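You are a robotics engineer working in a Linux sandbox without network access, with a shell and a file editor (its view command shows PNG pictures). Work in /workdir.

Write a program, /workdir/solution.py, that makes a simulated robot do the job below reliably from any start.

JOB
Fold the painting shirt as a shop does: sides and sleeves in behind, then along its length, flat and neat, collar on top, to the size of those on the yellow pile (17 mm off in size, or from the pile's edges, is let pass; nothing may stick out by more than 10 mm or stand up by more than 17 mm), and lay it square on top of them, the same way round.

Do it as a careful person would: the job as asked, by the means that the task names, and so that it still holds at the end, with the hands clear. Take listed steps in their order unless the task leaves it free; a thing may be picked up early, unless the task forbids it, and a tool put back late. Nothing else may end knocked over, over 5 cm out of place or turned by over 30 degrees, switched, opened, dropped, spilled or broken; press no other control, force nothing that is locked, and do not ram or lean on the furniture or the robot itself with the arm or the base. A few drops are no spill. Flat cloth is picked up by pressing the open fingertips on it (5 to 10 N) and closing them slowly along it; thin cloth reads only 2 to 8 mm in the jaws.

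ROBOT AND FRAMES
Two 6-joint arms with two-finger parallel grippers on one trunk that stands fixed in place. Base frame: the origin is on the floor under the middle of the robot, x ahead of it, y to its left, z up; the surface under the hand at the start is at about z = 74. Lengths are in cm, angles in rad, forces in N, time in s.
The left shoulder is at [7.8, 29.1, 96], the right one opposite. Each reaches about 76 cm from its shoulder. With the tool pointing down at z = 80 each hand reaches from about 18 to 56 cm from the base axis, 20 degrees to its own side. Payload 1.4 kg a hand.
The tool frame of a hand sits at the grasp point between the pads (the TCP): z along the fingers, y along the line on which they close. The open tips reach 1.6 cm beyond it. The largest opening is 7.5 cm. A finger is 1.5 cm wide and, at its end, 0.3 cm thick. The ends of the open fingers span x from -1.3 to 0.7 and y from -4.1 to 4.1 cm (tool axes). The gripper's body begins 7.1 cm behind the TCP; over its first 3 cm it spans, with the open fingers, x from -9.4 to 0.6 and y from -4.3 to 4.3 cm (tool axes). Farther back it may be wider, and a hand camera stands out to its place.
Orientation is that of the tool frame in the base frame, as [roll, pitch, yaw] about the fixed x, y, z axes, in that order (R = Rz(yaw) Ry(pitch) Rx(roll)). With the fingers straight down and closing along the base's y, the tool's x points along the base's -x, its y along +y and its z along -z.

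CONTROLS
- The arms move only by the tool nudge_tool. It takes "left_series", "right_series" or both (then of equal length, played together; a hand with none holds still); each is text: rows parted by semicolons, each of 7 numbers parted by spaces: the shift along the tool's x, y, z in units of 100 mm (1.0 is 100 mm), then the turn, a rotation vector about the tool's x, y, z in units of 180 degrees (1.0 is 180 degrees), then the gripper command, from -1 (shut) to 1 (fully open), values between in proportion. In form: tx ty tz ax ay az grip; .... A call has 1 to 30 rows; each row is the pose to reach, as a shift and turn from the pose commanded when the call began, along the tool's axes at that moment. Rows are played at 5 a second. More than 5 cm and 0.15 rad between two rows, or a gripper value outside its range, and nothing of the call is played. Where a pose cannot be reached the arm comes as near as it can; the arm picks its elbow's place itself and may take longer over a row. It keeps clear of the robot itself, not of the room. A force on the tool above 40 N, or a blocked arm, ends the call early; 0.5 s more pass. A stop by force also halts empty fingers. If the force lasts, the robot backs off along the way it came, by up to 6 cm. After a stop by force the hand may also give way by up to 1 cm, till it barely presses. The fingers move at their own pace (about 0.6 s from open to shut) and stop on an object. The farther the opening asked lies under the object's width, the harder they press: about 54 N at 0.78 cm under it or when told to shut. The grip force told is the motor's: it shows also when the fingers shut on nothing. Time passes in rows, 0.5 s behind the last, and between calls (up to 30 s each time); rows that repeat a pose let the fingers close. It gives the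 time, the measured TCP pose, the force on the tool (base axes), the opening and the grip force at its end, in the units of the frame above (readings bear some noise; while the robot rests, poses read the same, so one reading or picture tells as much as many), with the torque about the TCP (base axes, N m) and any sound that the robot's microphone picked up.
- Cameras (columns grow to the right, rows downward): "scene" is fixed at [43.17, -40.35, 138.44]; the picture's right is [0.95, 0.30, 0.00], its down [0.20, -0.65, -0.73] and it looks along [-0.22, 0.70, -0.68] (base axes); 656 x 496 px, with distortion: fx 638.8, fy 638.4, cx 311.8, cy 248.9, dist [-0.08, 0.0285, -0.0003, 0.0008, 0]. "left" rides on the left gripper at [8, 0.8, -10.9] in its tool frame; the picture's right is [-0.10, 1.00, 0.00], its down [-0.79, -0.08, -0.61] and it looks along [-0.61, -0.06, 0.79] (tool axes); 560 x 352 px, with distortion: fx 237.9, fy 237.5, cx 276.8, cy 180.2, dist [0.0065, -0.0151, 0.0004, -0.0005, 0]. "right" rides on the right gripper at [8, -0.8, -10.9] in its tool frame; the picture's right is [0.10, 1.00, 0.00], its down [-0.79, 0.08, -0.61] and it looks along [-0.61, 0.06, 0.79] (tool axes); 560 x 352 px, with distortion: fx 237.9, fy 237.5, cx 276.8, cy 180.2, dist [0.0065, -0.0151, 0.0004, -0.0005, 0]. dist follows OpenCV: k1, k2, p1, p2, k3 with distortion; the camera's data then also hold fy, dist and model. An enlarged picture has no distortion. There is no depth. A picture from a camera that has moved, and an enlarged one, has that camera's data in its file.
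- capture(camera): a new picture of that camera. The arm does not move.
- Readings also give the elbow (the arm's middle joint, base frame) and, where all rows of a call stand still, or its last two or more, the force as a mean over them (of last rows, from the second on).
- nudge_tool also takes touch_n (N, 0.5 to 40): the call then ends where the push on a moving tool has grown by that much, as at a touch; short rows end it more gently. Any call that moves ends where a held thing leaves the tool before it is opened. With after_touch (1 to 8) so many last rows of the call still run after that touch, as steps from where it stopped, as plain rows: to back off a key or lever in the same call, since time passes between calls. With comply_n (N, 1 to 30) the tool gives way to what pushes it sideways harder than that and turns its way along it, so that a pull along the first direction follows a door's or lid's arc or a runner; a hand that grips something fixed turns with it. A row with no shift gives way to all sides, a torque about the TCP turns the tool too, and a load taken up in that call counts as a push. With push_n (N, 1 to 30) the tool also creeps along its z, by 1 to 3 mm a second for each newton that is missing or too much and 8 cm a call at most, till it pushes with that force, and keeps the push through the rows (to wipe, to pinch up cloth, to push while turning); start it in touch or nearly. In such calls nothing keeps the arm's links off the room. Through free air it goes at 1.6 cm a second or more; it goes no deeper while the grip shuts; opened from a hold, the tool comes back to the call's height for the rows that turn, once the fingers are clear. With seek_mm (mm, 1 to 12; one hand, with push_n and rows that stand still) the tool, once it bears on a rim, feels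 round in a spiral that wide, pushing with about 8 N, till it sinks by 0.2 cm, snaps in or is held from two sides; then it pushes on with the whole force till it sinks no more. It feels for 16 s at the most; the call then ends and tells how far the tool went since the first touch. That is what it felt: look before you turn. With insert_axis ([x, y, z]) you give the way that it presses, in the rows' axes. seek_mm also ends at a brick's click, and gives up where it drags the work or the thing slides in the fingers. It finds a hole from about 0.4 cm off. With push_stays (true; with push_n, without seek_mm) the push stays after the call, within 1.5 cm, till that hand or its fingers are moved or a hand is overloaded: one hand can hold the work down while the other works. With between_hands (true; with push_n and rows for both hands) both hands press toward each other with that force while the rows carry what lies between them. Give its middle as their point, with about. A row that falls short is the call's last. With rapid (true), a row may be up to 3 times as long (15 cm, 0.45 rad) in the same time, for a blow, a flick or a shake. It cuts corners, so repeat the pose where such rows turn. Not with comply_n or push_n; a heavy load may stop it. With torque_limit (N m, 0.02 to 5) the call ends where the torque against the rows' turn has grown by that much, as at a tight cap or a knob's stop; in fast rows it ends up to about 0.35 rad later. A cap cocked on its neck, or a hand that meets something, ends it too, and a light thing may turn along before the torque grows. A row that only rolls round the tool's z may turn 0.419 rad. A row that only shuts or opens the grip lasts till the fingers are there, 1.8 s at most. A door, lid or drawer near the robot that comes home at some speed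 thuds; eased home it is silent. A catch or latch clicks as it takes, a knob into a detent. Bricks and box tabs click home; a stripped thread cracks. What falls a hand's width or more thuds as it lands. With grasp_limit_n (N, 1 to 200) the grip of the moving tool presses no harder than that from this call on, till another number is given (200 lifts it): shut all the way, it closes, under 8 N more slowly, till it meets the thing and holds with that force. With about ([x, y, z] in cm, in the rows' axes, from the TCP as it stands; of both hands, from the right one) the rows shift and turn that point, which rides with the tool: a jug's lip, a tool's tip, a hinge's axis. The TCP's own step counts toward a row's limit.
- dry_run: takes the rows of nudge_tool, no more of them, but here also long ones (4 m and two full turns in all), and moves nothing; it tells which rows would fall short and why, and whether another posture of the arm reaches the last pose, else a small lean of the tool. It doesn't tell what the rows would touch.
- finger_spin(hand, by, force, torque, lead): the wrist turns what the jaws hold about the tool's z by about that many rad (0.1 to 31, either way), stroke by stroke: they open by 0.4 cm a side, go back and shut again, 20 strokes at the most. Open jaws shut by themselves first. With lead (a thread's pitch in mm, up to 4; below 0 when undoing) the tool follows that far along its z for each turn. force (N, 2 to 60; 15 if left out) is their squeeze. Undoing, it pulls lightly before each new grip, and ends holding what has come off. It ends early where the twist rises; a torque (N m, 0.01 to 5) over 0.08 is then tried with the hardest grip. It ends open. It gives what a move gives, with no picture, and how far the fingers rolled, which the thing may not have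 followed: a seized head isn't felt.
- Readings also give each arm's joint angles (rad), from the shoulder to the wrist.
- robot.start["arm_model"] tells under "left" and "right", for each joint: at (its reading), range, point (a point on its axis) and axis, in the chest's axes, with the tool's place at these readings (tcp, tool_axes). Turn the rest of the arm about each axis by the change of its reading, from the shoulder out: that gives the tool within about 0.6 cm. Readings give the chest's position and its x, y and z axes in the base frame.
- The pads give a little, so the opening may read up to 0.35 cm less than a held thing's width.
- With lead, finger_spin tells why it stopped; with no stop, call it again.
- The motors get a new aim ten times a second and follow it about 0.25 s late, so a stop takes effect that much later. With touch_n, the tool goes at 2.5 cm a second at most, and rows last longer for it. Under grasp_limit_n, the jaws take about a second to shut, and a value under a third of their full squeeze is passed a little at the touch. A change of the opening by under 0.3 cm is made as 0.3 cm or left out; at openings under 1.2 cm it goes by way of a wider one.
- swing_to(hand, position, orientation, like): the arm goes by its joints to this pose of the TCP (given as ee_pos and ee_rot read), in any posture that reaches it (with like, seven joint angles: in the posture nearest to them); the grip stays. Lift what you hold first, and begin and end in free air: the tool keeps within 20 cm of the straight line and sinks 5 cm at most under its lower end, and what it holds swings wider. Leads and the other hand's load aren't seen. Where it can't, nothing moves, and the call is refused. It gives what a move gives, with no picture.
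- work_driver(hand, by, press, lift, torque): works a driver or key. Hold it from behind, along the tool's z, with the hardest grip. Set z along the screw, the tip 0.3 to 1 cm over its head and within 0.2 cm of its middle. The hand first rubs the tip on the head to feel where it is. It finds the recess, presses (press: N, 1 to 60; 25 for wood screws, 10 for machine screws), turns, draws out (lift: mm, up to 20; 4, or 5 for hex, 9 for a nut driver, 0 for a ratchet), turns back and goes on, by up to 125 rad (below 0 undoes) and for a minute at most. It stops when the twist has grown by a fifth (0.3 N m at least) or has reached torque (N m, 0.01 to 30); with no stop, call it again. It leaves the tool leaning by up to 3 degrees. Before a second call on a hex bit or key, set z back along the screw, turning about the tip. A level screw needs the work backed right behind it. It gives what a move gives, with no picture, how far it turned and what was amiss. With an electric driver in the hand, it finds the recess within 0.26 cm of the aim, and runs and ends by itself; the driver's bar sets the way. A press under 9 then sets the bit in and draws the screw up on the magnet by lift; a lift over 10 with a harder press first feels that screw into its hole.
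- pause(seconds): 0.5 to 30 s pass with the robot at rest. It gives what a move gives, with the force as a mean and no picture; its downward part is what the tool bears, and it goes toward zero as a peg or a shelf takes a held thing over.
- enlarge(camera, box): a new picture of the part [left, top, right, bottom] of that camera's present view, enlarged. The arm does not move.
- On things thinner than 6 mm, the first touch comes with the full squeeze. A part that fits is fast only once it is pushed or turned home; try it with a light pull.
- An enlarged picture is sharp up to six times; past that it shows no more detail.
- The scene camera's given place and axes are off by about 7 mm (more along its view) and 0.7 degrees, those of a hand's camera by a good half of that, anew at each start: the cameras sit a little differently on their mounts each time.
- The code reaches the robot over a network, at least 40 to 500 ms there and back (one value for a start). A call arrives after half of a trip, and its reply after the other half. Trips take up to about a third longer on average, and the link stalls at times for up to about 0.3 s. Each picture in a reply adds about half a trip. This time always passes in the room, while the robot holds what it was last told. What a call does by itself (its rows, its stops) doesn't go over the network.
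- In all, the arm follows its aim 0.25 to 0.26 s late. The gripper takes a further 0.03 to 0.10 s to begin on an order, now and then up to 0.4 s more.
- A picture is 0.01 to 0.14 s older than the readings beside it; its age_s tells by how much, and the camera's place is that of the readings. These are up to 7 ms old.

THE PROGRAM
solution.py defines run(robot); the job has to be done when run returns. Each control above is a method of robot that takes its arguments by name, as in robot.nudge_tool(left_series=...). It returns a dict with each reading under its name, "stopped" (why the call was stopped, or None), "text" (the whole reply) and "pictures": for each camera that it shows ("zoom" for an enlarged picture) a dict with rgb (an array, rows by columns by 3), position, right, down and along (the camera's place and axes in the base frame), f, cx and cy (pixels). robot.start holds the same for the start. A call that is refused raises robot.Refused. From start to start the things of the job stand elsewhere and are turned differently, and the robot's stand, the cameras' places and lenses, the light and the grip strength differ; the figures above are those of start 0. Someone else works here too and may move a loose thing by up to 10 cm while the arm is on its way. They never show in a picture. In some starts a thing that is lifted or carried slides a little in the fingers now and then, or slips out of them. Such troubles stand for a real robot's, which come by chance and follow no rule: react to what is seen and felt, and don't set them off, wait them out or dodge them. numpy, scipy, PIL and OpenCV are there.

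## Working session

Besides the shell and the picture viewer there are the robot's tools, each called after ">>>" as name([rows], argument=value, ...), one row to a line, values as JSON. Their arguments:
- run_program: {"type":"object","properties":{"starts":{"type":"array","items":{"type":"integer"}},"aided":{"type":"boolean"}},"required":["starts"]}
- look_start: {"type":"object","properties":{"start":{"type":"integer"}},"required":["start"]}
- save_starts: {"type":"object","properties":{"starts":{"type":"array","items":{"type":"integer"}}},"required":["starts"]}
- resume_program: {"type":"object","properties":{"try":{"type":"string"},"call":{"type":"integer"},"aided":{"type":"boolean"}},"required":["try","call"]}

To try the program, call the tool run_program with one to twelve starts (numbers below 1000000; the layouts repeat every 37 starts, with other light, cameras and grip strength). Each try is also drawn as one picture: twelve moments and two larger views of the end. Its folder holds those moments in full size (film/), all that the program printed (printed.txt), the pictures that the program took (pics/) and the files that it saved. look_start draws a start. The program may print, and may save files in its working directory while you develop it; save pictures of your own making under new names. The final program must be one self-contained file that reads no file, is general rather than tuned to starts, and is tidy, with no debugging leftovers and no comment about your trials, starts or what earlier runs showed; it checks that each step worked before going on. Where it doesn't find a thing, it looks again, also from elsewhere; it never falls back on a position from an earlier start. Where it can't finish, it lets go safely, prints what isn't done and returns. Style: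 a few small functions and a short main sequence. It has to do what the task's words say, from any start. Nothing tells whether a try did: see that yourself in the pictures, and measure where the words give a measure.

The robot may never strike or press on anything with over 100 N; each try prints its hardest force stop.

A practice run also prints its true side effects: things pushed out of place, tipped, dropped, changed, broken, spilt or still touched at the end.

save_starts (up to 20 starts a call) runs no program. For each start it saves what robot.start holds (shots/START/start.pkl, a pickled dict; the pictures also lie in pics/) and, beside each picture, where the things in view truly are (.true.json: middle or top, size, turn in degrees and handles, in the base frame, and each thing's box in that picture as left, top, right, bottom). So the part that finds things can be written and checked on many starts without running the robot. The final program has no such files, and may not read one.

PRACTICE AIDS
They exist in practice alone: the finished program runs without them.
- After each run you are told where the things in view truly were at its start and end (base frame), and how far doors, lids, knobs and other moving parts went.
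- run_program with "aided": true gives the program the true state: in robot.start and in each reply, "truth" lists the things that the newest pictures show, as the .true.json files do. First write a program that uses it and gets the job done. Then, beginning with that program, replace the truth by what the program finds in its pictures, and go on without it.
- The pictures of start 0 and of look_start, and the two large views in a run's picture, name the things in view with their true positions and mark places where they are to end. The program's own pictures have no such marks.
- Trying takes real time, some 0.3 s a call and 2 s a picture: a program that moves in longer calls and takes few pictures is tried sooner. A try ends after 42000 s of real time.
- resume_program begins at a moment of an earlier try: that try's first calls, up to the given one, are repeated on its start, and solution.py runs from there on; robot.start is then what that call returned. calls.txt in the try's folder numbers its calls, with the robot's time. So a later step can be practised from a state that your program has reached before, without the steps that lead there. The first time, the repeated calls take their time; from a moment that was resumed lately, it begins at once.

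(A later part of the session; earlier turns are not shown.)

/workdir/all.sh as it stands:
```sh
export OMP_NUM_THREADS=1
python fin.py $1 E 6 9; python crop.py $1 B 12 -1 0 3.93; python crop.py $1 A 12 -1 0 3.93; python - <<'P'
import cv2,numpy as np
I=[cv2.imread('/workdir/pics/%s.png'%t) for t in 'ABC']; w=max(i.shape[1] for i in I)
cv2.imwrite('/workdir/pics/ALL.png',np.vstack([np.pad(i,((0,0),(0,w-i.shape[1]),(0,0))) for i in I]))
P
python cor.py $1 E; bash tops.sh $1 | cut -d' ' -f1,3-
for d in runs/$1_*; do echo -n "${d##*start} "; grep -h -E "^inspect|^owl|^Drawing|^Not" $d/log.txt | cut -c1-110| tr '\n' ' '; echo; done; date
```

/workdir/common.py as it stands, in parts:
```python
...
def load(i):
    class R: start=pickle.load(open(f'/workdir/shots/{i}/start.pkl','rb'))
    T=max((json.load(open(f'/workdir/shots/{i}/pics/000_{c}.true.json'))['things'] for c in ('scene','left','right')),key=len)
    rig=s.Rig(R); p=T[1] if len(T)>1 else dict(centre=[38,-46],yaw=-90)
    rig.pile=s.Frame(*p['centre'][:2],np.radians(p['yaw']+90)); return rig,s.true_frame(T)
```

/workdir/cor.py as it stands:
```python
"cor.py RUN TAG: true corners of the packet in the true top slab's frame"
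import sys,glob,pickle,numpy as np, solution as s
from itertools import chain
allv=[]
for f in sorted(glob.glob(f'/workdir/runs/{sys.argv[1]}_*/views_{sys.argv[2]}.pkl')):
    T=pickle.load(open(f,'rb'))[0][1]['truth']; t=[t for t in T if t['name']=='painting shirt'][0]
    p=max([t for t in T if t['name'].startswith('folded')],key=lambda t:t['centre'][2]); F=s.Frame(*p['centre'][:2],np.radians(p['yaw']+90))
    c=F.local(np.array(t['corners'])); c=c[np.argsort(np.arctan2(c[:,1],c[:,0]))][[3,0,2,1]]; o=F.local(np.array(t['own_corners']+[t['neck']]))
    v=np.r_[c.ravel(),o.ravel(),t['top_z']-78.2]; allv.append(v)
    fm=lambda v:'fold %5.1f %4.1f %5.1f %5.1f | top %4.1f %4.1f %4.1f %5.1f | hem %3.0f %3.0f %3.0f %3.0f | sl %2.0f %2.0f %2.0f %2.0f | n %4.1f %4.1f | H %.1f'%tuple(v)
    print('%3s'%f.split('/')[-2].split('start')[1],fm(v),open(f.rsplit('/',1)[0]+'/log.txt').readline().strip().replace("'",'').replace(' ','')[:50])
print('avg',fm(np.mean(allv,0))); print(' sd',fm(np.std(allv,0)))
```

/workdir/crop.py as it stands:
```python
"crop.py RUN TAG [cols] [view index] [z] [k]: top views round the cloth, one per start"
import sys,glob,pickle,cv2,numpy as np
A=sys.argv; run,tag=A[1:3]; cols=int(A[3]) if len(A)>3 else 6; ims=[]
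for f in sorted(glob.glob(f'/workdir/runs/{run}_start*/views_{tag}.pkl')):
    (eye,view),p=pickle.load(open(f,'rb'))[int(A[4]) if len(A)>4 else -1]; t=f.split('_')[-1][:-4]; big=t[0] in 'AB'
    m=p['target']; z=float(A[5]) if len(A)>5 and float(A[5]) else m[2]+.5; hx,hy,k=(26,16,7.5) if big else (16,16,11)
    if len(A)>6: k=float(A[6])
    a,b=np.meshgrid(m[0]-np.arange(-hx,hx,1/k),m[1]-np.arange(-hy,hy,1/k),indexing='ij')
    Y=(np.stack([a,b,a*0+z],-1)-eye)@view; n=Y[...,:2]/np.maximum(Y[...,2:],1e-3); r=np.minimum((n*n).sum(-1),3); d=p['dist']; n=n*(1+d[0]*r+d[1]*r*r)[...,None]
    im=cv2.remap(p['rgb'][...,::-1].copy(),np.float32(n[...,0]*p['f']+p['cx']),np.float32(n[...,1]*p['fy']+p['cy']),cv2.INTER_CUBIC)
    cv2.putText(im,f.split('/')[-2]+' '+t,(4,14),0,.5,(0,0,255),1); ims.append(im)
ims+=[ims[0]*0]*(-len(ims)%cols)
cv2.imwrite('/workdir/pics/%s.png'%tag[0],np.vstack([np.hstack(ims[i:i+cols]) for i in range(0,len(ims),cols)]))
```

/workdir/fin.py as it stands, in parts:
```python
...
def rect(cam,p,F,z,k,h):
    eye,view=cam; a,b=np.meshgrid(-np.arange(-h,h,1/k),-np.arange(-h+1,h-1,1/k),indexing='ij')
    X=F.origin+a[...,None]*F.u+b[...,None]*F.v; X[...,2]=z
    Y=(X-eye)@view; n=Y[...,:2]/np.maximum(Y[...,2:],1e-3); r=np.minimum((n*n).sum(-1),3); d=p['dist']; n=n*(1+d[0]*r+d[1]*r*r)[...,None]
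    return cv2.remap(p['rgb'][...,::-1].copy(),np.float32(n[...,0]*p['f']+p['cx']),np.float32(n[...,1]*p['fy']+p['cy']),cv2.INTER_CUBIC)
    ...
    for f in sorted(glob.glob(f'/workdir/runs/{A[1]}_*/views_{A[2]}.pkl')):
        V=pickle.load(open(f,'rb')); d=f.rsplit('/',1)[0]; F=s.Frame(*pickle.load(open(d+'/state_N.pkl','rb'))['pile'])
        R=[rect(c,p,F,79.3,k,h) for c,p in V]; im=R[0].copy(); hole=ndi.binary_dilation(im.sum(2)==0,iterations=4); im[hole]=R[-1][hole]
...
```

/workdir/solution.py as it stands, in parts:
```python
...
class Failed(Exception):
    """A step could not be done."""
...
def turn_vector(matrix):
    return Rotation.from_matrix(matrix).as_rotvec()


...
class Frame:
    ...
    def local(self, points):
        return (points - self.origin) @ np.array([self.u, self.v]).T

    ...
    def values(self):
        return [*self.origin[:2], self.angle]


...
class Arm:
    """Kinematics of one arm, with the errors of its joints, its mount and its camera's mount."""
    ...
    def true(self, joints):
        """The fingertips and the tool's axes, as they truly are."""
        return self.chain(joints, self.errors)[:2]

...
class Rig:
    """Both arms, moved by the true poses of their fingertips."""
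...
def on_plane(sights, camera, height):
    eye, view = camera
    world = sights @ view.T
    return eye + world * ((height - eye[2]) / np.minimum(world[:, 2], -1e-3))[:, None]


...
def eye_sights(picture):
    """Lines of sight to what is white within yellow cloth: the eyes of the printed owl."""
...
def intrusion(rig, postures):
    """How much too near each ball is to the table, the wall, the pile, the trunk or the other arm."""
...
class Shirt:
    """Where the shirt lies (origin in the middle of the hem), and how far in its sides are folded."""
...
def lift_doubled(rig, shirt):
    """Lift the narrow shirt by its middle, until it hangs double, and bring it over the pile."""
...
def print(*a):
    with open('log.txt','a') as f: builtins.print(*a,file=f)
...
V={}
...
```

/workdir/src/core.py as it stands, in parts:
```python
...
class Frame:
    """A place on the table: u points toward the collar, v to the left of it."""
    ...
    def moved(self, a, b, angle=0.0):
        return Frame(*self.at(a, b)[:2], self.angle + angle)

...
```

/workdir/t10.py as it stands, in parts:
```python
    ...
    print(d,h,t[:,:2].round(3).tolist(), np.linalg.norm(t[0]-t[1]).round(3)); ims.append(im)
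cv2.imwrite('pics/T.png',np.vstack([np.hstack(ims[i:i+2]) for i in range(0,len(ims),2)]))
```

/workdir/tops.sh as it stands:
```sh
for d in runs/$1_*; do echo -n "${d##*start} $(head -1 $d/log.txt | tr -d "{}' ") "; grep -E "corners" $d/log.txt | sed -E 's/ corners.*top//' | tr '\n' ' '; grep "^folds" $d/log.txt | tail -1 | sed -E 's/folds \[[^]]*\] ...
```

>>> run_program(starts=[314,300,317,318,329,307,332,302,310,324,308,299], aided=true)

```text
start 314: the program ran to its end; ended at 256 s after 170 calls; force stops 0; side effects: none; picture: runs/032_start314/film.png
truly, at the start (base frame, cm): painting shirt middle [52.3, 10.9, 74.2], its own corners (two of the hem, then the upper outer ends) [[27.7, 25.3, 74.2], [30.8, -7.8, 74.2], [66.0, -13.2, 74.3], [61.4, 37.0, 74.3]], the middle of its top edge [72.5, 12.7, 74.2], 100% lying open; folded painting shirt middle [45.1, -35.5, 77.1], turned -97.0 degrees; folded painting shirt middle [46.1, -35.8, 75.0], turned -99.0 degrees
truly, at the end (base frame, cm): painting shirt middle [44.3, -35.1, 79.4], its own corners (two of the hem, then the upper outer ends) [[54.2, -30.9, 78.6], [52.1, -37.8, 78.6], [49.9, -31.9, 79.8], [50.8, -39.9, 79.4]], the middle of its top edge [55.2, -36.1, 78.3], 27% lying open; folded painting shirt middle [45.9, -35.2, 77.1], turned -98.0 degrees; folded painting shirt middle [46.9, -35.9, 75.0], turned -99.0 degrees

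start 300: the program ran to its end; ended at 245 s after 133 calls; force stops 0; side effects: none; picture: runs/032_start300/film.png
truly, at the start (base frame, cm): painting shirt middle [51.6, 15.1, 74.2], its own corners (two of the hem, then the upper outer ends) [[28.1, 31.3, 74.2], [28.8, -2.0, 74.2], [63.6, -9.9, 74.3], [62.6, 40.6, 74.3]], the middle of its top edge [71.9, 15.5, 74.2], 100% lying open; folded painting shirt middle [38.6, -28.6, 77.1], turned -60.0 degrees; folded painting shirt middle [39.2, -28.1, 75.0], turned -62.0 degrees
truly, at the end (base frame, cm): painting shirt middle [38.4, -28.8, 79.3], its own corners (two of the hem, then the upper outer ends) [[44.6, -20.2, 78.8], [47.9, -27.2, 78.8], [43.7, -22.9, 78.8], [43.7, -28.5, 79.1]], the middle of its top edge [48.2, -23.5, 78.3], 28% lying open; folded painting shirt middle [38.6, -28.6, 77.1], turned -60.0 degrees; folded painting shirt middle [39.2, -28.1, 75.0], turned -62.0 degrees

start 317: the program ran to its end; ended at 307 s after 165 calls; force stops 0; side effects: none; picture: runs/032_start317/film.png
truly, at the start (base frame, cm): painting shirt middle [50.7, 8.5, 74.2], its own corners (two of the hem, then the upper outer ends) [[23.8, 18.1, 74.2], [33.0, -13.9, 74.2], [68.7, -12.6, 74.3], [54.6, 35.8, 74.2]], the middle of its top edge [70.2, 14.1, 74.2], 100% lying open; folded painting shirt middle [41.0, -35.5, 77.1], turned -60.0 degrees; folded painting shirt middle [41.6, -35.0, 75.0], turned -62.0 degrees
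truly, at the end (base frame, cm): painting shirt middle [39.1, -36.2, 79.3], its own corners (two of the hem, then the upper outer ends) [[45.5, -27.5, 78.6], [46.6, -33.3, 78.7], [42.1, -28.8, 79.8], [45.6, -38.4, 79.2]], the middle of its top edge [49.0, -30.6, 78.3], 28% lying open; folded painting shirt middle [40.6, -35.6, 77.1], turned -64.0 degrees; folded painting shirt middle [41.5, -35.3, 75.0], turned -64.0 degrees

start 318: the program ran to its end; ended at 272 s after 170 calls; force stops 0; side effects: none; picture: runs/032_start318/film.png
truly, at the start (base frame, cm): painting shirt middle [45.9, 0.9, 74.2], its own corners (two of the hem, then the upper outer ends) [[20.2, 13.3, 74.2], [26.0, -19.5, 74.2], [61.5, -22.0, 74.3], [52.9, 27.7, 74.3]], the middle of its top edge [65.9, 4.4, 74.2], 100% lying open; folded painting shirt middle [32.9, -40.6, 77.1], turned -112.0 degrees; folded painting shirt middle [33.8, -40.2, 75.0], turned -115.0 degrees
truly, at the end (base frame, cm): painting shirt middle [32.3, -39.3, 79.2], its own corners (two of the hem, then the upper outer ends) [[42.9, -40.1, 78.8], [40.7, -45.1, 78.7], [37.7, -35.7, 79.5], [35.0, -45.6, 79.1]], the middle of its top edge [42.0, -44.7, 78.4], 27% lying open; folded painting shirt middle [33.7, -40.6, 77.1], turned -114.0 degrees; folded painting shirt middle [34.5, -40.3, 75.0], turned -115.0 degrees

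start 329: the program ran to its end; ended at 263 s after 169 calls; force stops 0; side effects: none; picture: runs/032_start329/film.png
truly, at the start (base frame, cm): painting shirt middle [47.6, -4.3, 74.2], its own corners (two of the hem, then the upper outer ends) [[22.2, 8.6, 74.2], [27.2, -24.3, 74.2], [62.8, -27.5, 74.3], [55.1, 22.4, 74.3]], the middle of its top edge [67.7, -1.2, 74.2], 100% lying open; folded painting shirt middle [34.3, -43.5, 77.1], turned -92.0 degrees; folded painting shirt middle [35.3, -43.4, 75.0], turned -94.0 degrees
truly, at the end (base frame, cm): painting shirt middle [32.7, -42.7, 79.2], its own corners (two of the hem, then the upper outer ends) [[42.2, -40.8, 78.5], [41.1, -44.4, 78.8], [39.2, -38.0, 79.7], [38.4, -48.1, 79.5]], the middle of its top edge [44.1, -44.4, 78.3], 28% lying open; folded painting shirt middle [34.5, -43.0, 77.1], turned -95.0 degrees; folded painting shirt middle [35.6, -43.2, 75.0], turned -95.0 degrees

start 307: the program ran to its end; ended at 318 s after 171 calls; force stops 0; side effects: none; picture: runs/032_start307/film.png
truly, at the start (base frame, cm): painting shirt middle [46.8, 12.1, 74.2], its own corners (two of the hem, then the upper outer ends) [[21.6, 25.5, 74.2], [26.1, -7.5, 74.2], [61.6, -11.4, 74.3], [54.8, 38.6, 74.3]], the middle of its top edge [66.9, 14.8, 74.2], 100% lying open; folded painting shirt middle [49.5, -32.7, 77.1], turned -78.0 degrees; folded painting shirt middle [50.6, -31.5, 75.0], turned -81.0 degrees
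truly, at the end (base frame, cm): painting shirt middle [45.2, -32.5, 79.3], its own corners (two of the hem, then the upper outer ends) [[53.8, -27.6, 78.6], [53.1, -32.2, 78.6], [51.2, -27.2, 79.6], [50.4, -31.2, 78.9]], the middle of its top edge [56.8, -31.9, 78.3], 28% lying open; folded painting shirt middle [48.3, -32.5, 77.1], turned -80.0 degrees; folded painting shirt middle [49.3, -31.5, 75.0], turned -81.0 degrees

start 332: the program ran to its end; ended at 263 s after 171 calls; force stops 0; side effects: none; picture: runs/032_start332/film.png
truly, at the start (base frame, cm): painting shirt middle [50.1, 7.1, 74.2], its own corners (two of the hem, then the upper outer ends) [[28.7, 26.0, 74.2], [25.4, -7.2, 74.2], [59.0, -19.1, 74.3], [63.9, 31.1, 74.3]], the middle of its top edge [70.3, 5.2, 74.2], 100% lying open; folded painting shirt middle [44.0, -39.5, 77.1], turned -64.0 degrees; folded painting shirt middle [44.7, -39.0, 75.0], turned -67.0 degrees
truly, at the end (base frame, cm): painting shirt middle [42.3, -40.7, 79.5], its own corners (two of the hem, then the upper outer ends) [[51.0, -34.7, 78.6], [49.5, -41.5, 78.3], [43.3, -34.5, 79.5], [46.5, -41.3, 78.9]], the middle of its top edge [52.3, -35.3, 78.3], 25% lying open; folded painting shirt middle [43.5, -39.9, 77.1], turned -67.0 degrees; folded painting shirt middle [44.5, -39.6, 75.0], turned -67.0 degrees

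start 302: the program ran to its end; ended at 254 s after 167 calls; force stops 0; side effects: none; picture: runs/032_start302/film.png
truly, at the start (base frame, cm): painting shirt middle [46.9, 5.5, 74.2], its own corners (two of the hem, then the upper outer ends) [[24.2, 22.7, 74.2], [23.3, -10.5, 74.2], [57.7, -20.0, 74.3], [59.0, 30.4, 74.3]], the middle of its top edge [67.2, 5.0, 74.2], 100% lying open; folded painting shirt middle [44.1, -38.4, 77.1], turned -95.0 degrees; folded painting shirt middle [45.1, -38.5, 75.0], turned -97.0 degrees
truly, at the end (base frame, cm): painting shirt middle [43.7, -38.0, 79.5], its own corners (two of the hem, then the upper outer ends) [[54.1, -37.0, 78.5], [51.7, -39.7, 78.8], [48.4, -33.8, 79.7], [45.6, -42.2, 79.1]], the middle of its top edge [54.9, -40.1, 78.3], 25% lying open; folded painting shirt middle [44.9, -38.3, 77.1], turned -96.0 degrees; folded painting shirt middle [46.0, -38.6, 75.0], turned -97.0 degrees

start 310: the program ran to its end; ended at 299 s after 175 calls; force stops 0; side effects: none; picture: runs/032_start310/film.png
truly, at the start (base frame, cm): painting shirt middle [47.1, 0.0, 74.2], its own corners (two of the hem, then the upper outer ends) [[21.2, 11.9, 74.2], [27.6, -20.8, 74.2], [63.2, -22.5, 74.3], [53.5, 27.0, 74.3]], the middle of its top edge [67.0, 3.9, 74.2], 100% lying open; folded painting shirt middle [45.3, -45.6, 77.1], turned -114.0 degrees; folded painting shirt middle [46.2, -45.2, 75.0], turned -117.0 degrees
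truly, at the end (base frame, cm): painting shirt middle [45.7, -44.9, 79.3], its own corners (two of the hem, then the upper outer ends) [[56.1, -44.5, 78.7], [53.5, -49.5, 79.1], [51.8, -42.0, 79.6], [51.1, -49.6, 79.1]], the middle of its top edge [55.3, -49.6, 78.3], 27% lying open; folded painting shirt middle [47.0, -46.0, 77.1], turned -115.0 degrees; folded painting shirt middle [47.9, -45.7, 75.0], turned -116.0 degrees

start 324: the program ran to its end; ended at 322 s after 166 calls; force stops 0; side effects: none; picture: runs/032_start324/film.png
truly, at the start (base frame, cm): painting shirt middle [43.6, 4.6, 74.2], its own corners (two of the hem, then the upper outer ends) [[23.1, 24.5, 74.2], [18.3, -8.5, 74.2], [51.2, -22.0, 74.3], [58.6, 27.9, 74.3]], the middle of its top edge [63.7, 1.6, 74.2], 100% lying open; folded painting shirt middle [37.7, -42.9, 77.1], turned -68.0 degrees; folded painting shirt middle [38.5, -42.1, 75.0], turned -71.0 degrees
truly, at the end (base frame, cm): painting shirt middle [35.1, -43.6, 79.4], its own corners (two of the hem, then the upper outer ends) [[43.5, -39.9, 78.6], [42.2, -42.0, 78.5], [37.5, -37.9, 79.9], [40.7, -47.4, 79.3]], the middle of its top edge [46.3, -40.4, 78.3], 26% lying open; folded painting shirt middle [37.1, -42.9, 77.1], turned -72.0 degrees; folded painting shirt middle [38.1, -42.2, 75.0], turned -72.0 degrees

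start 308: the program ran to its end; ended at 245 s after 164 calls; force stops 0; side effects: none; picture: runs/032_start308/film.png
truly, at the start (base frame, cm): painting shirt middle [42.5, 4.7, 74.2], its own corners (two of the hem, then the upper outer ends) [[19.5, 21.5, 74.2], [19.3, -11.8, 74.2], [53.8, -20.6, 74.3], [54.1, 29.9, 74.3]], the middle of its top edge [62.8, 4.6, 74.2], 100% lying open; folded painting shirt middle [42.5, -41.3, 77.1], turned -108.0 degrees; folded painting shirt middle [43.4, -41.1, 75.0], turned -110.0 degrees
truly, at the end (base frame, cm): painting shirt middle [42.0, -40.3, 79.3], its own corners (two of the hem, then the upper outer ends) [[52.9, -37.9, 78.4], [49.6, -44.0, 78.8], [48.4, -37.8, 80.0], [43.5, -45.8, 79.0]], the middle of its top edge [52.7, -45.6, 78.3], 28% lying open; folded painting shirt middle [43.9, -41.3, 77.1], turned -109.0 degrees; folded painting shirt middle [44.7, -41.4, 75.0], turned -110.0 degrees

start 299: the program ran to its end; ended at 261 s after 172 calls; force stops 0; side effects: none; picture: runs/032_start299/film.png
truly, at the start (base frame, cm): painting shirt middle [43.5, -10.2, 74.2], its own corners (two of the hem, then the upper outer ends) [[19.5, 5.2, 74.2], [21.3, -28.1, 74.2], [56.4, -34.7, 74.3], [53.6, 15.7, 74.3]], the middle of its top edge [63.8, -9.0, 74.2], 100% lying open; folded painting shirt middle [36.2, -46.3, 77.1], turned -106.0 degrees; folded painting shirt middle [37.2, -46.2, 75.0], turned -108.0 degrees
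truly, at the end (base frame, cm): painting shirt middle [35.7, -45.1, 79.3], its own corners (two of the hem, then the upper outer ends) [[45.8, -43.7, 78.7], [43.3, -48.8, 78.7], [42.9, -42.9, 80.4], [39.0, -50.7, 79.3]], the middle of its top edge [46.7, -47.6, 78.3], 28% lying open; folded painting shirt middle [37.0, -46.2, 77.1], turned -109.0 degrees; folded painting shirt middle [37.9, -46.2, 75.0], turned -109.0 degrees
```

```bash
cd /workdir && bash all.sh 032; grep -h "^pz" runs/032*/log.txt | awk '$2<2.5{n[$2]++; if($3>m[$2])m[$2]=$3} END{for(k in n) print k,n[k],m[k]}' | sort -n | tr '\n' '|'
```

```text
299 fold -11.3  8.3 -11.1  -7.7 | top  7.8 10.5  9.0  -9.1 | hem   8   5   7  -1 | sl  5  5  3 -4 | n  9.6  1.7 | H 2.8 {}
300 fold  -9.0  7.4 -10.6  -7.2 | top  9.1  9.6  9.0 -11.2 | hem   9   4   9  -3 | sl  7  2  4 -2 | n 10.9 -0.4 | H 4.1 {}
302 fold -10.4  7.5 -10.1  -7.9 | top  9.6  7.3  9.5  -8.9 | hem   9   2   7  -1 | sl  3  5  1 -4 | n 10.0 -0.8 | H 3.3 {cg:3.2}
307 fold -12.5  9.3 -13.4  -6.8 | top  7.9  8.1  7.2 -10.0 | hem   6   4   5  -1 | sl  4  5  2  1 | n  8.6 -1.0 | H 3.1 {cg:3.2}
308 fold -11.4  8.0 -11.8  -7.7 | top  8.4  8.6  8.8 -10.4 | hem   7   6   6  -1 | sl  3  5  1 -4 | n  9.8 -1.3 | H 3.5 {cg:3.2}
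310 fold -11.0  8.6 -11.2  -8.6 | top  5.2 10.4  9.7  -7.9 | hem   8   5   7  -0 | sl  3  6  5 -2 | n  9.0  0.2 | H 3.4 {}
314 fold -11.3  7.1 -11.3  -8.5 | top  7.9  9.3  9.2  -9.3 | hem   8   5   6  -2 | sl  3  4  6 -4 | n  9.4  0.4 | H 3.1 {}
317 fold -11.6  7.4 -10.8  -8.5 | top  8.4  9.7  9.5  -9.2 | hem   8   5   6  -1 | sl  4  6  3 -5 | n  9.7  0.7 | H 2.8 {}
318 fold -12.0  7.6 -12.0  -7.6 | top  8.0  9.6  9.0  -8.5 | hem   8   4   8  -1 | sl  2  6  3 -4 | n  9.3 -0.5 | H 2.8 {}
324 fold -10.7  8.8 -12.0  -7.6 | top  9.5  7.6  8.7  -9.4 | hem   7   1   5  -1 | sl  2  5  2 -5 | n  9.6 -0.4 | H 3.4 {cg:3.2}
329 fold -12.3  7.2 -11.8  -7.7 | top  8.0  9.5  9.0  -9.5 | hem   7   3   7  -1 | sl  4  5  4 -5 | n  9.6 -0.5 | H 2.8 {cg:3.2}
332 fold -10.5  7.4 -10.7  -8.2 | top  9.1  8.8  9.8  -8.2 | hem   9   2   5  -4 | sl  2  5  2 -2 | n  9.9  0.8 | H 3.3 {cg:3.2}
avg fold -11.2  7.9 -11.4  -7.8 | top  8.2  9.1  9.0  -9.3 | hem   8   4   7  -1 | sl  4  5  3 -3 | n  9.6 -0.1 | H 3.2
 sd fold   0.9  0.7   0.8   0.5 | top  1.1  1.0  0.6   0.9 | hem   1   2   1   1 | sl  1  1  1  2 | n  0.5  0.8 | H 0.4
299 A 76.0 B 76.4 C 81.6 E 81.0 [1, -1] [8.9 7.7 8.  8.5]  left 0.66  right 0.66  
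300 A 76.9 B 76.7 C 82.7 E 82.3 [1, -1] [9.2 6.9 7.5 8. ]  left 0.86  right 0.86  
302 A 76.1 B 76.6 C 82.3 E 81.5 [1, -1] [7.9 7.  8.1 8.3]  left 0.61  right 0.70  
307 A 76.0 B 76.3 C 81.7 E 81.3 [1, -1] [ 6.1  8.6 10.5  7.2]  left 0.65  right 0.76  Not done: folding the shirt onto the pile; the shirt reaches too far over the pile's edge. 
308 A 76.4 B 76.8 C 82.5 E 81.7 [1, -1] [9.2 7.9 7.5 8.1]  left 0.67  right 0.67  
310 A 76.5 B 76.7 C 82.6 E 81.6 [1, -1] [8.7 8.5 7.6 7.6]  left 0.83  right 0.68  
314 A 76.7 B 76.8 C 82.2 E 81.3 [1, -1] [ 5.9  7.1 10.5  7.2]  left 0.66  right 0.67  
317 A 76.6 B 76.3 C 81.8 E 81.0 [1, -1] [8.5 8.3 8.3 7.9]  left 0.75  right 0.72  
318 A 76.1 B 76.7 C 82.2 E 81.0 [1, -1] [10.4  8.   6.8  7.1]  left 0.62  right 0.70  
324 A 76.1 B 76.4 C 82.5 E 81.6 [1, -1] [8.4 7.9 9.9 7.9]  left 0.80  right 0.73  
329 A 76.1 B 76.7 C 82.3 E 81.0 [1, -1] [7.5 7.4 8.2 7.9]  left 0.71  right 0.71  
332 A 76.6 B 76.6 C 82.6 E 81.5 [1, -1] [7.6 7.7 8.9 7. ]  left 0.68  right 0.68  
299 owl [ 0.3 -0.3] owl [ 0.4 -0. ] inspect [0.7 1.  1. ] 
300 owl [0.1 0.1] owl [ 1.2 -0.8] inspect [0.5 1.4 1.5] 
302 owl [ 0.4 -0.4] owl [ 1.2 -0.7] inspect [0.1 0.3 0.3] 
307 owl [ 0.8 -0.9] owl [ 2.2 -0.7] owl [-0.  -0.1] inspect [2.1 2.4 2.6] Not done: folding the shirt onto the pile; the shirt reaches too far over the pile's edge. 
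308 owl [ 0.7 -0.5] owl [ 0.4 -1. ] inspect [1.1 1.3 1.4] 
310 owl [ 1.2 -1.9] owl [-0.7 -0.4] inspect [0.8 1.  1. ] 
314 owl [ 0.4 -0.2] owl [0.  0.4] inspect [0.6 0.9 0.9] 
317 owl [ 0.5 -0.6] owl [-0.4 -0.3] inspect [0.5 0.8 0.8] 
318 owl [ 0.5 -0.2] owl [ 0.1 -0.5] inspect [0.4 0.6 0.9] 
324 owl [ 1.  -0.4] owl [ 1.4 -0.3] inspect [0.7 1.  1. ] 
329 owl [ 0.6 -0.4] owl [-0.5 -0.8] inspect [0.1 0.6 0.7] 
332 owl [-0.7 -0.3] owl [0.2 0.5] inspect [0.4 0.5 0.6] 
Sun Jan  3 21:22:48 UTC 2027
0.6 1 3|0.7 3 |0.8 17 3|0.9 51 3|1.0 24 2|1.1 9 10|1.2 5 2|1.3 3 2|
```

View /workdir/pics/ALL.png

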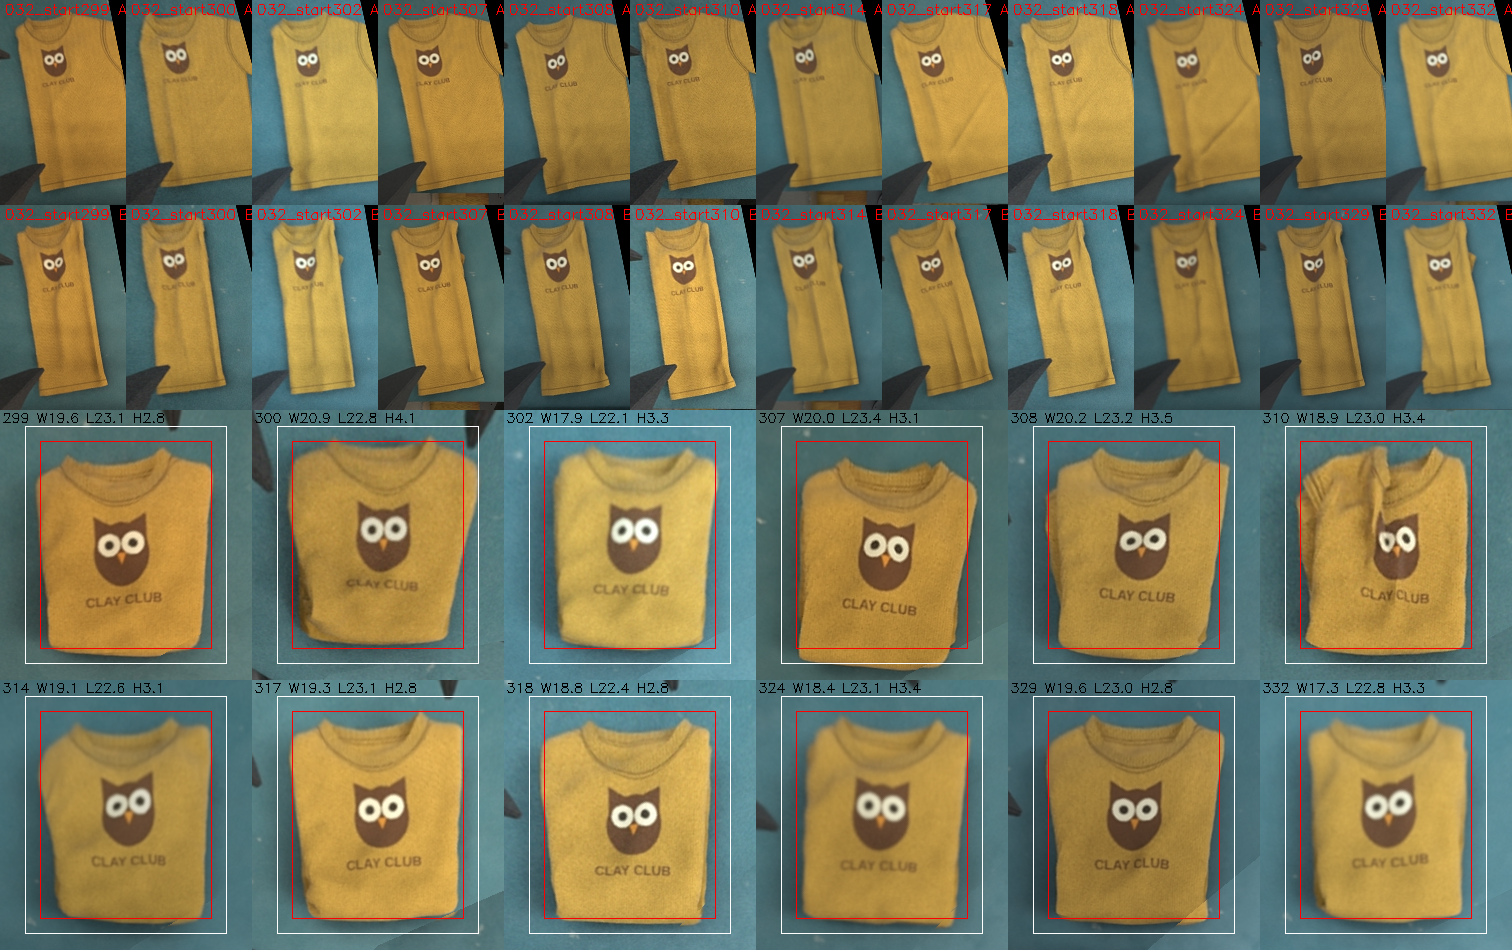

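```bash
cd /workdir && export OMP_NUM_THREADS=1 && cat > seq.py <<'E'
"seq.py dirs...: B, L, C, E views of these tries side by side"
import sys,pickle,cv2,numpy as np, solution as s
from fin import rect
rows=[]
for d in sys.argv[1:]:
    d='runs/'+d; st=pickle.load(open(d+'/state_N.pkl','rb')); F=s.Frame(*st['pile']); S=s.Frame(*st['shirt'][0]); L=lambda t:pickle.load(open(d+'/views_%s.pkl'%t,'rb'))
    k=10; h=15
    ims=[rect(*L('B')[-1],S.moved(22,0),75,6,25)[:,70:220],L('L')[0][1]['rgb'][:300,60:500,::-1]]+[rect(*L(t)[i],F,79.8,k,h) for t,i in (('L',0),('C',0),('E',0))]
    for im in ims[2:]: cv2.rectangle(im,(int((h-1-9.45)*k),int((h-11.45)*k)),(int((h-1+9.45)*k),int((h+11.45)*k)),(0,0,255))
    r=np.hstack(ims); cv2.putText(r,d,(2,12),0,.5,(0,0,255)); rows.append(r)
cv2.imwrite('pics/T.png',np.vstack(rows))
E
python seq.py 032_start300 032_start307 032_start310 032_start317; for n in 300 307 310; do grep -E "^(shut|held|plan|push|B corn|C corn|pile N)" runs/032_start$n/log.txt | tail -n +7 | cut -c1-140; echo; done
```

```text
B corners [[0.6, 2.7], [1.0, -1.0], [35.0, 1.7], [33.8, -7.2], [43.2, -0.9]] top 76.7
pile N (37.8 -28.7 30) miss 0.15 err (-0.8 0.3 0) lower (0.8 0.1 -2)
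plan 1 0.3 0.5 12 0.4 gap 6.9
plan 1 6.4 6.4 0 0.4 gap 6.1
shut 167.7 left 0.86 [-0.4 -0.3  0.1] right 0.86 [-0.4 -0.  -0.4]
held [(0.78, [-0.3, 0.0, -0.1]), (0.82, [-0.1, 0.2, -0.1])]
C corners [[9.8, 3.9], [9.4, -3.8], [7.4, 2.1], [5.1, -2.9], [10.7, -0.5]] top 82.7
plan 1 0.0 0.0 14 0.0 gap False

B corners [[-0.6, -0.0], [1.4, -2.4], [33.5, 5.8], [34.4, -7.3], [42.0, 1.6]] top 76.3
pile N (50.4 -33.2 12) miss 0.09 err (0.8 -0.6 -0) lower (1.3 0.9 -3)
push to (47.7 -20.4 12)
plan 1 0.5 0.5 0 0.1 gap False
pile N (46.2 -21.5 16) miss 0.10 err (0.7 -0.6 1) lower (1.1 0.6 -1)
plan 1 0.1 0.1 6 0.1 gap 7.7
plan 1 0.8 0.8 0 0.2 gap 4.6
shut 203.5 left 0.65 [-0.3 -0.   0.1] right 0.76 [-0.1 -0.2 -0.4]
held [(0.65, [-0.1, -0.4, 0.3]), (0.72, [-0.1, 0.4, 0.5])]
plan 1 0.1 0.1 6 0.1 gap 7.7
C corners [[5.6, 4.4], [3.5, -0.0], [2.5, 5.3], [1.3, 1.5], [6.9, -0.2]] top 81.7
plan 1 0.0 0.1 14 0.0 gap False
push to (50.4 -33.2 12)
plan 1 0.0 0.0 0 0.0 gap False

B corners [[1.2, 1.3], [1.4, -1.0], [35.1, 4.7], [34.7, -7.0], [43.3, -0.0]] top 76.7
pile N (44.6 -45.8 -24) miss 0.13 err (-0.5 -0.5 0) lower (0.7 0.7 -3)
push to (46.8 -23.9 13)
plan 1 0.0 0.0 28 0.0 gap False
pile N (48.1 -24.7 14) miss 0.10 err (-0.6 0.1 1) lower (1.1 0.7 0)
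plan 1 0.4 0.4 0 0.3 gap 7.0
plan 1 0.9 0.9 0 0.4 gap 3.5
shut 198.4 left 0.83 [-0.6  0.1 -0.2] right 0.68 [-0.4 -0.3 -0.4]
held [(0.79, [-0.0, -0.0, 0.2]), (0.65, [-0.1, 0.1, 0.1])]
C corners [[8.1, 5.1], [7.8, -0.7], [3.2, 4.7], [5.6, -1.7], [8.4, 0.6]] top 82.6
plan 1 0.0 0.1 14 0.0 gap False
push to (44.6 -45.8 -24)
plan 1 0.0 0.0 27 0.0 gap False
```

View /workdir/pics/T.png

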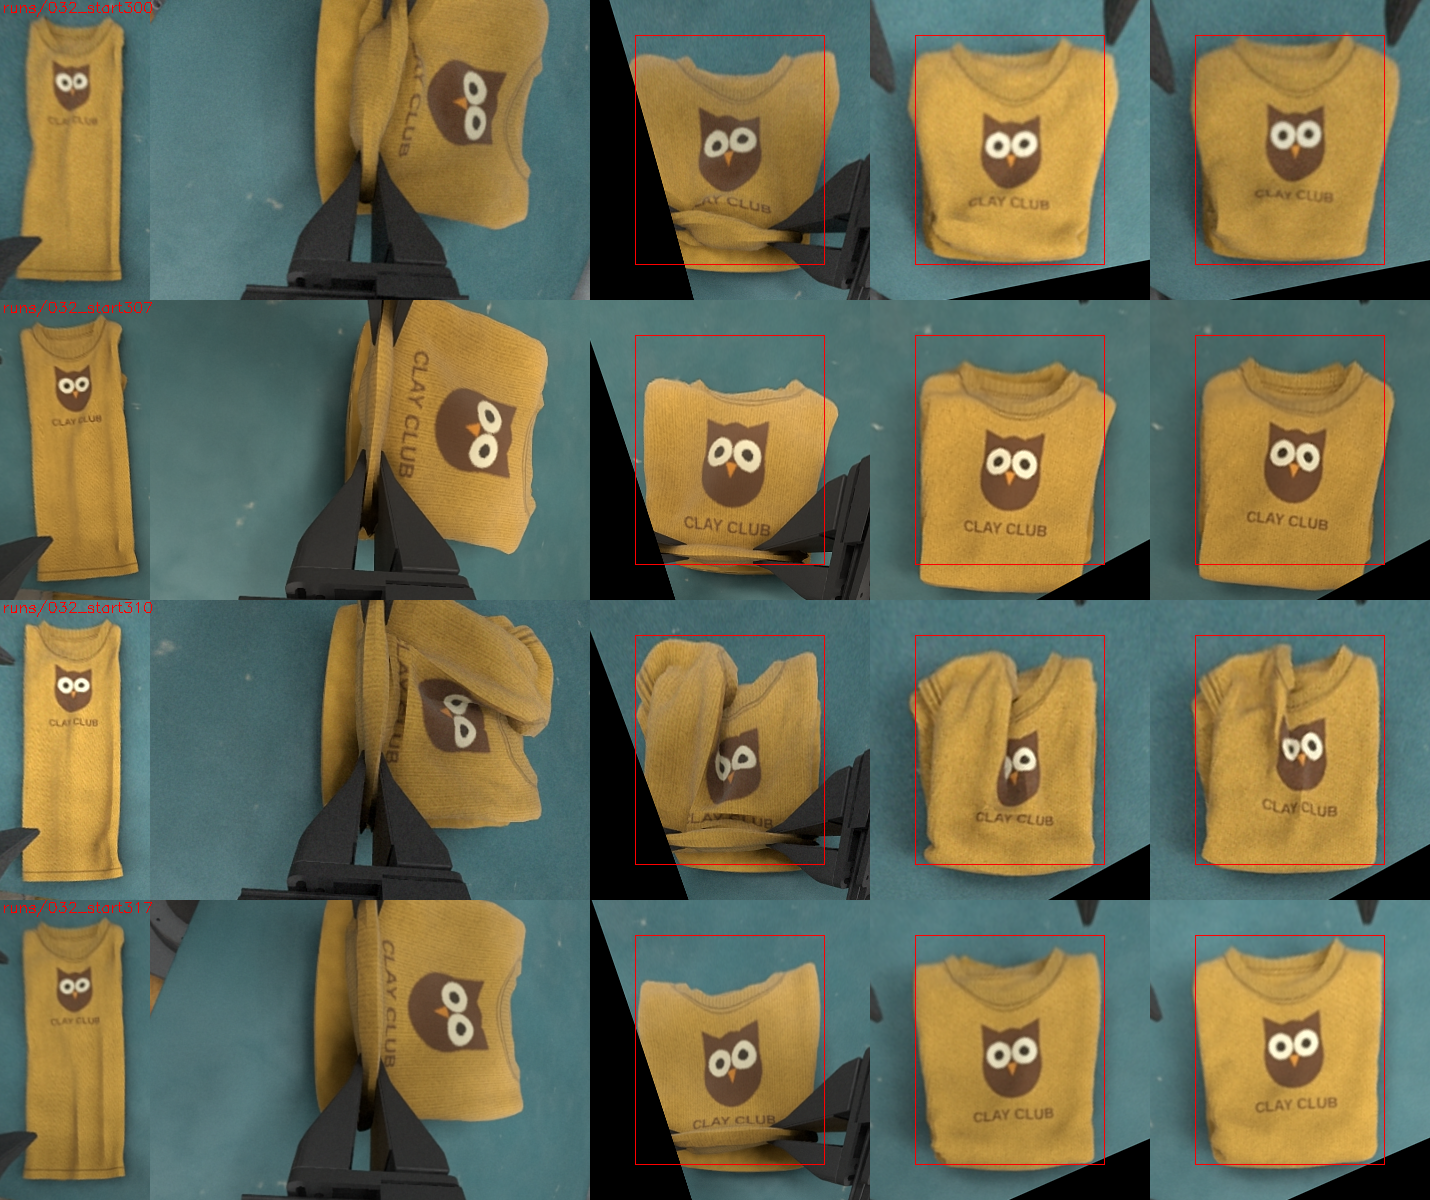

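```bash
cd /workdir && export OMP_NUM_THREADS=1 && cat > t13.py <<'E'
import solution as s, pickle, numpy as np, glob
def load(d):
    st=pickle.load(open(d+'/state_N.pkl','rb'))
    rig=s.Rig.__new__(s.Rig); rig.arms=[]
    for x in st['arms']:
        a=s.Arm.__new__(s.Arm); vars(a).update(x); rig.arms.append(a)
    rig.left,rig.right=rig.arms; rig.pile=s.Frame(*st['pile']); return rig,s.Shirt(s.Frame(*st['shirt'][0]),st['shirt'][1])
s.V.update(s.BASE); s.print=print
if __name__=='__main__':
    rig,shirt=load('runs/032_start300')
    r=s.reach; n=[0]
    def reach(rig,goals,seeds,level=False):
        p,m=r(rig,goals,seeds,level); n[0]+=1
        if n[0]<7: print(round(m,1),*[q.round(2) for q in p.values()],s.intrusion(rig,p).max().round(2),*[(a.true(q)[0]-goals[a][0]).round(1) for a,q in p.items()],*[s.turn_vector(goals[a][1].T@a.true(q)[1]).round(1) for a,q in p.items()])
        return p,m
    s.reach=reach
    def pinch(*a): raise s.Failed('ok')
    s.pinch=pinch
    try: s.lift_doubled(rig,shirt)
    except s.Failed as e: print(e)
    print(rig.left.low,rig.left.high,shirt.place.values())
E
python t13.py; grep -E "^push|^pile N" runs/031_start263/log.txt
cat > t14.py <<'E'
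import solution as s, pickle, numpy as np, glob
for f in sorted(glob.glob('runs/02[89]*/views_L.pkl')+glob.glob('runs/03*/views_L.pkl')):
    d=f.rsplit('/',1)[0]; st=pickle.load(open(d+'/state_N.pkl','rb')); F=s.Frame(*st['pile']); c,p=pickle.load(open(f,'rb'))[0]
    P=F.local(s.on_plane(s.eye_sights(p),c,80.2)); P=P[np.linalg.norm(P,axis=1)<8]
    print(d[-3:],'%.2f'%P[:,1].std(),end=' | ')
E
python t14.py
```

```text
3.2 [-0.23  0.85  1.52  0.65  1.51 -0.68] [0.58 0.94 1.42 0.55 1.54 2.02] 0.02 [ 0. -0.  0.] [-0. -0.  0.] [-0.4  0.7 -0.9] [-0.2 -0.4 -0.1]
1.0 [-0.11  0.8   1.62  0.73  1.27 -1.5 ] [0.61 1.08 1.26 0.44 1.26 2.02] 0.0 [ 0. -0.  0.] [-0. -0.  0.] [ 0.   0.5 -0.1] [-0.1 -0.1 -0.1]
0.8 [-0.21  0.83  1.7   0.66  0.77 -1.69] [0.64 1.46 0.5  0.93 1.1  2.02] 0.01 [ 0. -0.  0.] [-0. -0.  0.] [-0.  0. -0.] [ 0.1 -0.  -0.1]
6.4 [-0.13  0.8   1.76  0.56  0.76 -1.6 ] [0.67 1.47 0.49 0.87 1.06 2.02] 0.16 [-0.  0.  0.] [-0.7 -0.8  0.7] [0. 0. 0.] [ 0.   0.  -0.2]
0.6 [-0.17  0.79  1.72  0.66  0.69 -1.65] [0.65 1.47 0.5  0.8  1.   2.02] 0.01 [-0.  0. -0.] [-0. -0.  0.] [-0.  -0.1  0. ] [ 0.   0.1 -0.2]
0.5 [-0.17  0.74  1.68  0.73  0.72 -1.64] [0.64 1.43 0.5  0.84 1.01 2.02] 0.0 [-0.  0. -0.] [-0. -0.  0.] [-0. -0.  0.] [ 0.   0.1 -0.2]
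plan 1 6.4 6.4 0 0.4 gap 6.1
ok
[-2.58309 -1.53589  0.03491 -1.53589  0.03491 -2.05949] [3.01942 2.05949 3.05433 1.53589 3.10669 2.05949] [np.float64(25.085436433236588), np.float64(18.442148840347038), np.float64(0.14943204486322165)]
pile N (37.4 -28.5 30) miss 0.19 err (-1.0 0.6 0) lower (0.7 0.2 -2)
push to (34.8 -22.1 15)
pile N (34.0 -22.8 19) miss 0.09 err (-0.9 0.4 1) lower (1.1 0.4 -1)
push to (37.4 -28.5 30)
148 1.48 | 152 1.34 | 154 1.67 | 159 1.33 | 160 1.55 | 162 1.33 | 166 1.34 | 169 1.50 | 170 1.48 | 176 1.63 | 181 1.50 | 184 1.43 | 188 1.52 | 189 1.41 | 191 1.51 | 196 1.51 | 197 1.46 | 199 1.39 | 203 1.32 | 206 1.48 | 207 1.49 | 213 1.36 | 218 1.31 | 221 1.52 | 225 1.43 | 226 1.50 | 228 1.52 | 233 1.43 | 234 1.48 | 236 1.52 | 240 1.33 | 243 1.34 | 244 1.46 | 250 1.48 | 255 1.39 | 258 1.33 | 262 1.63 | 263 1.34 | 265 1.46 | 270 1.60 | 271 1.33 | 273 1.45 | 277 1.35 | 280 1.43 | 281 1.48 | 287 1.39 | 292 1.48 | 295 1.47 | 299 1.53 | 300 1.45 | 302 1.34 | 307 1.49 | 308 1.47 | 310 1.13 | 314 1.57 | 317 1.32 | 318 1.42 | 324 1.74 | 329 1.29 | 332 1.29 | 
```

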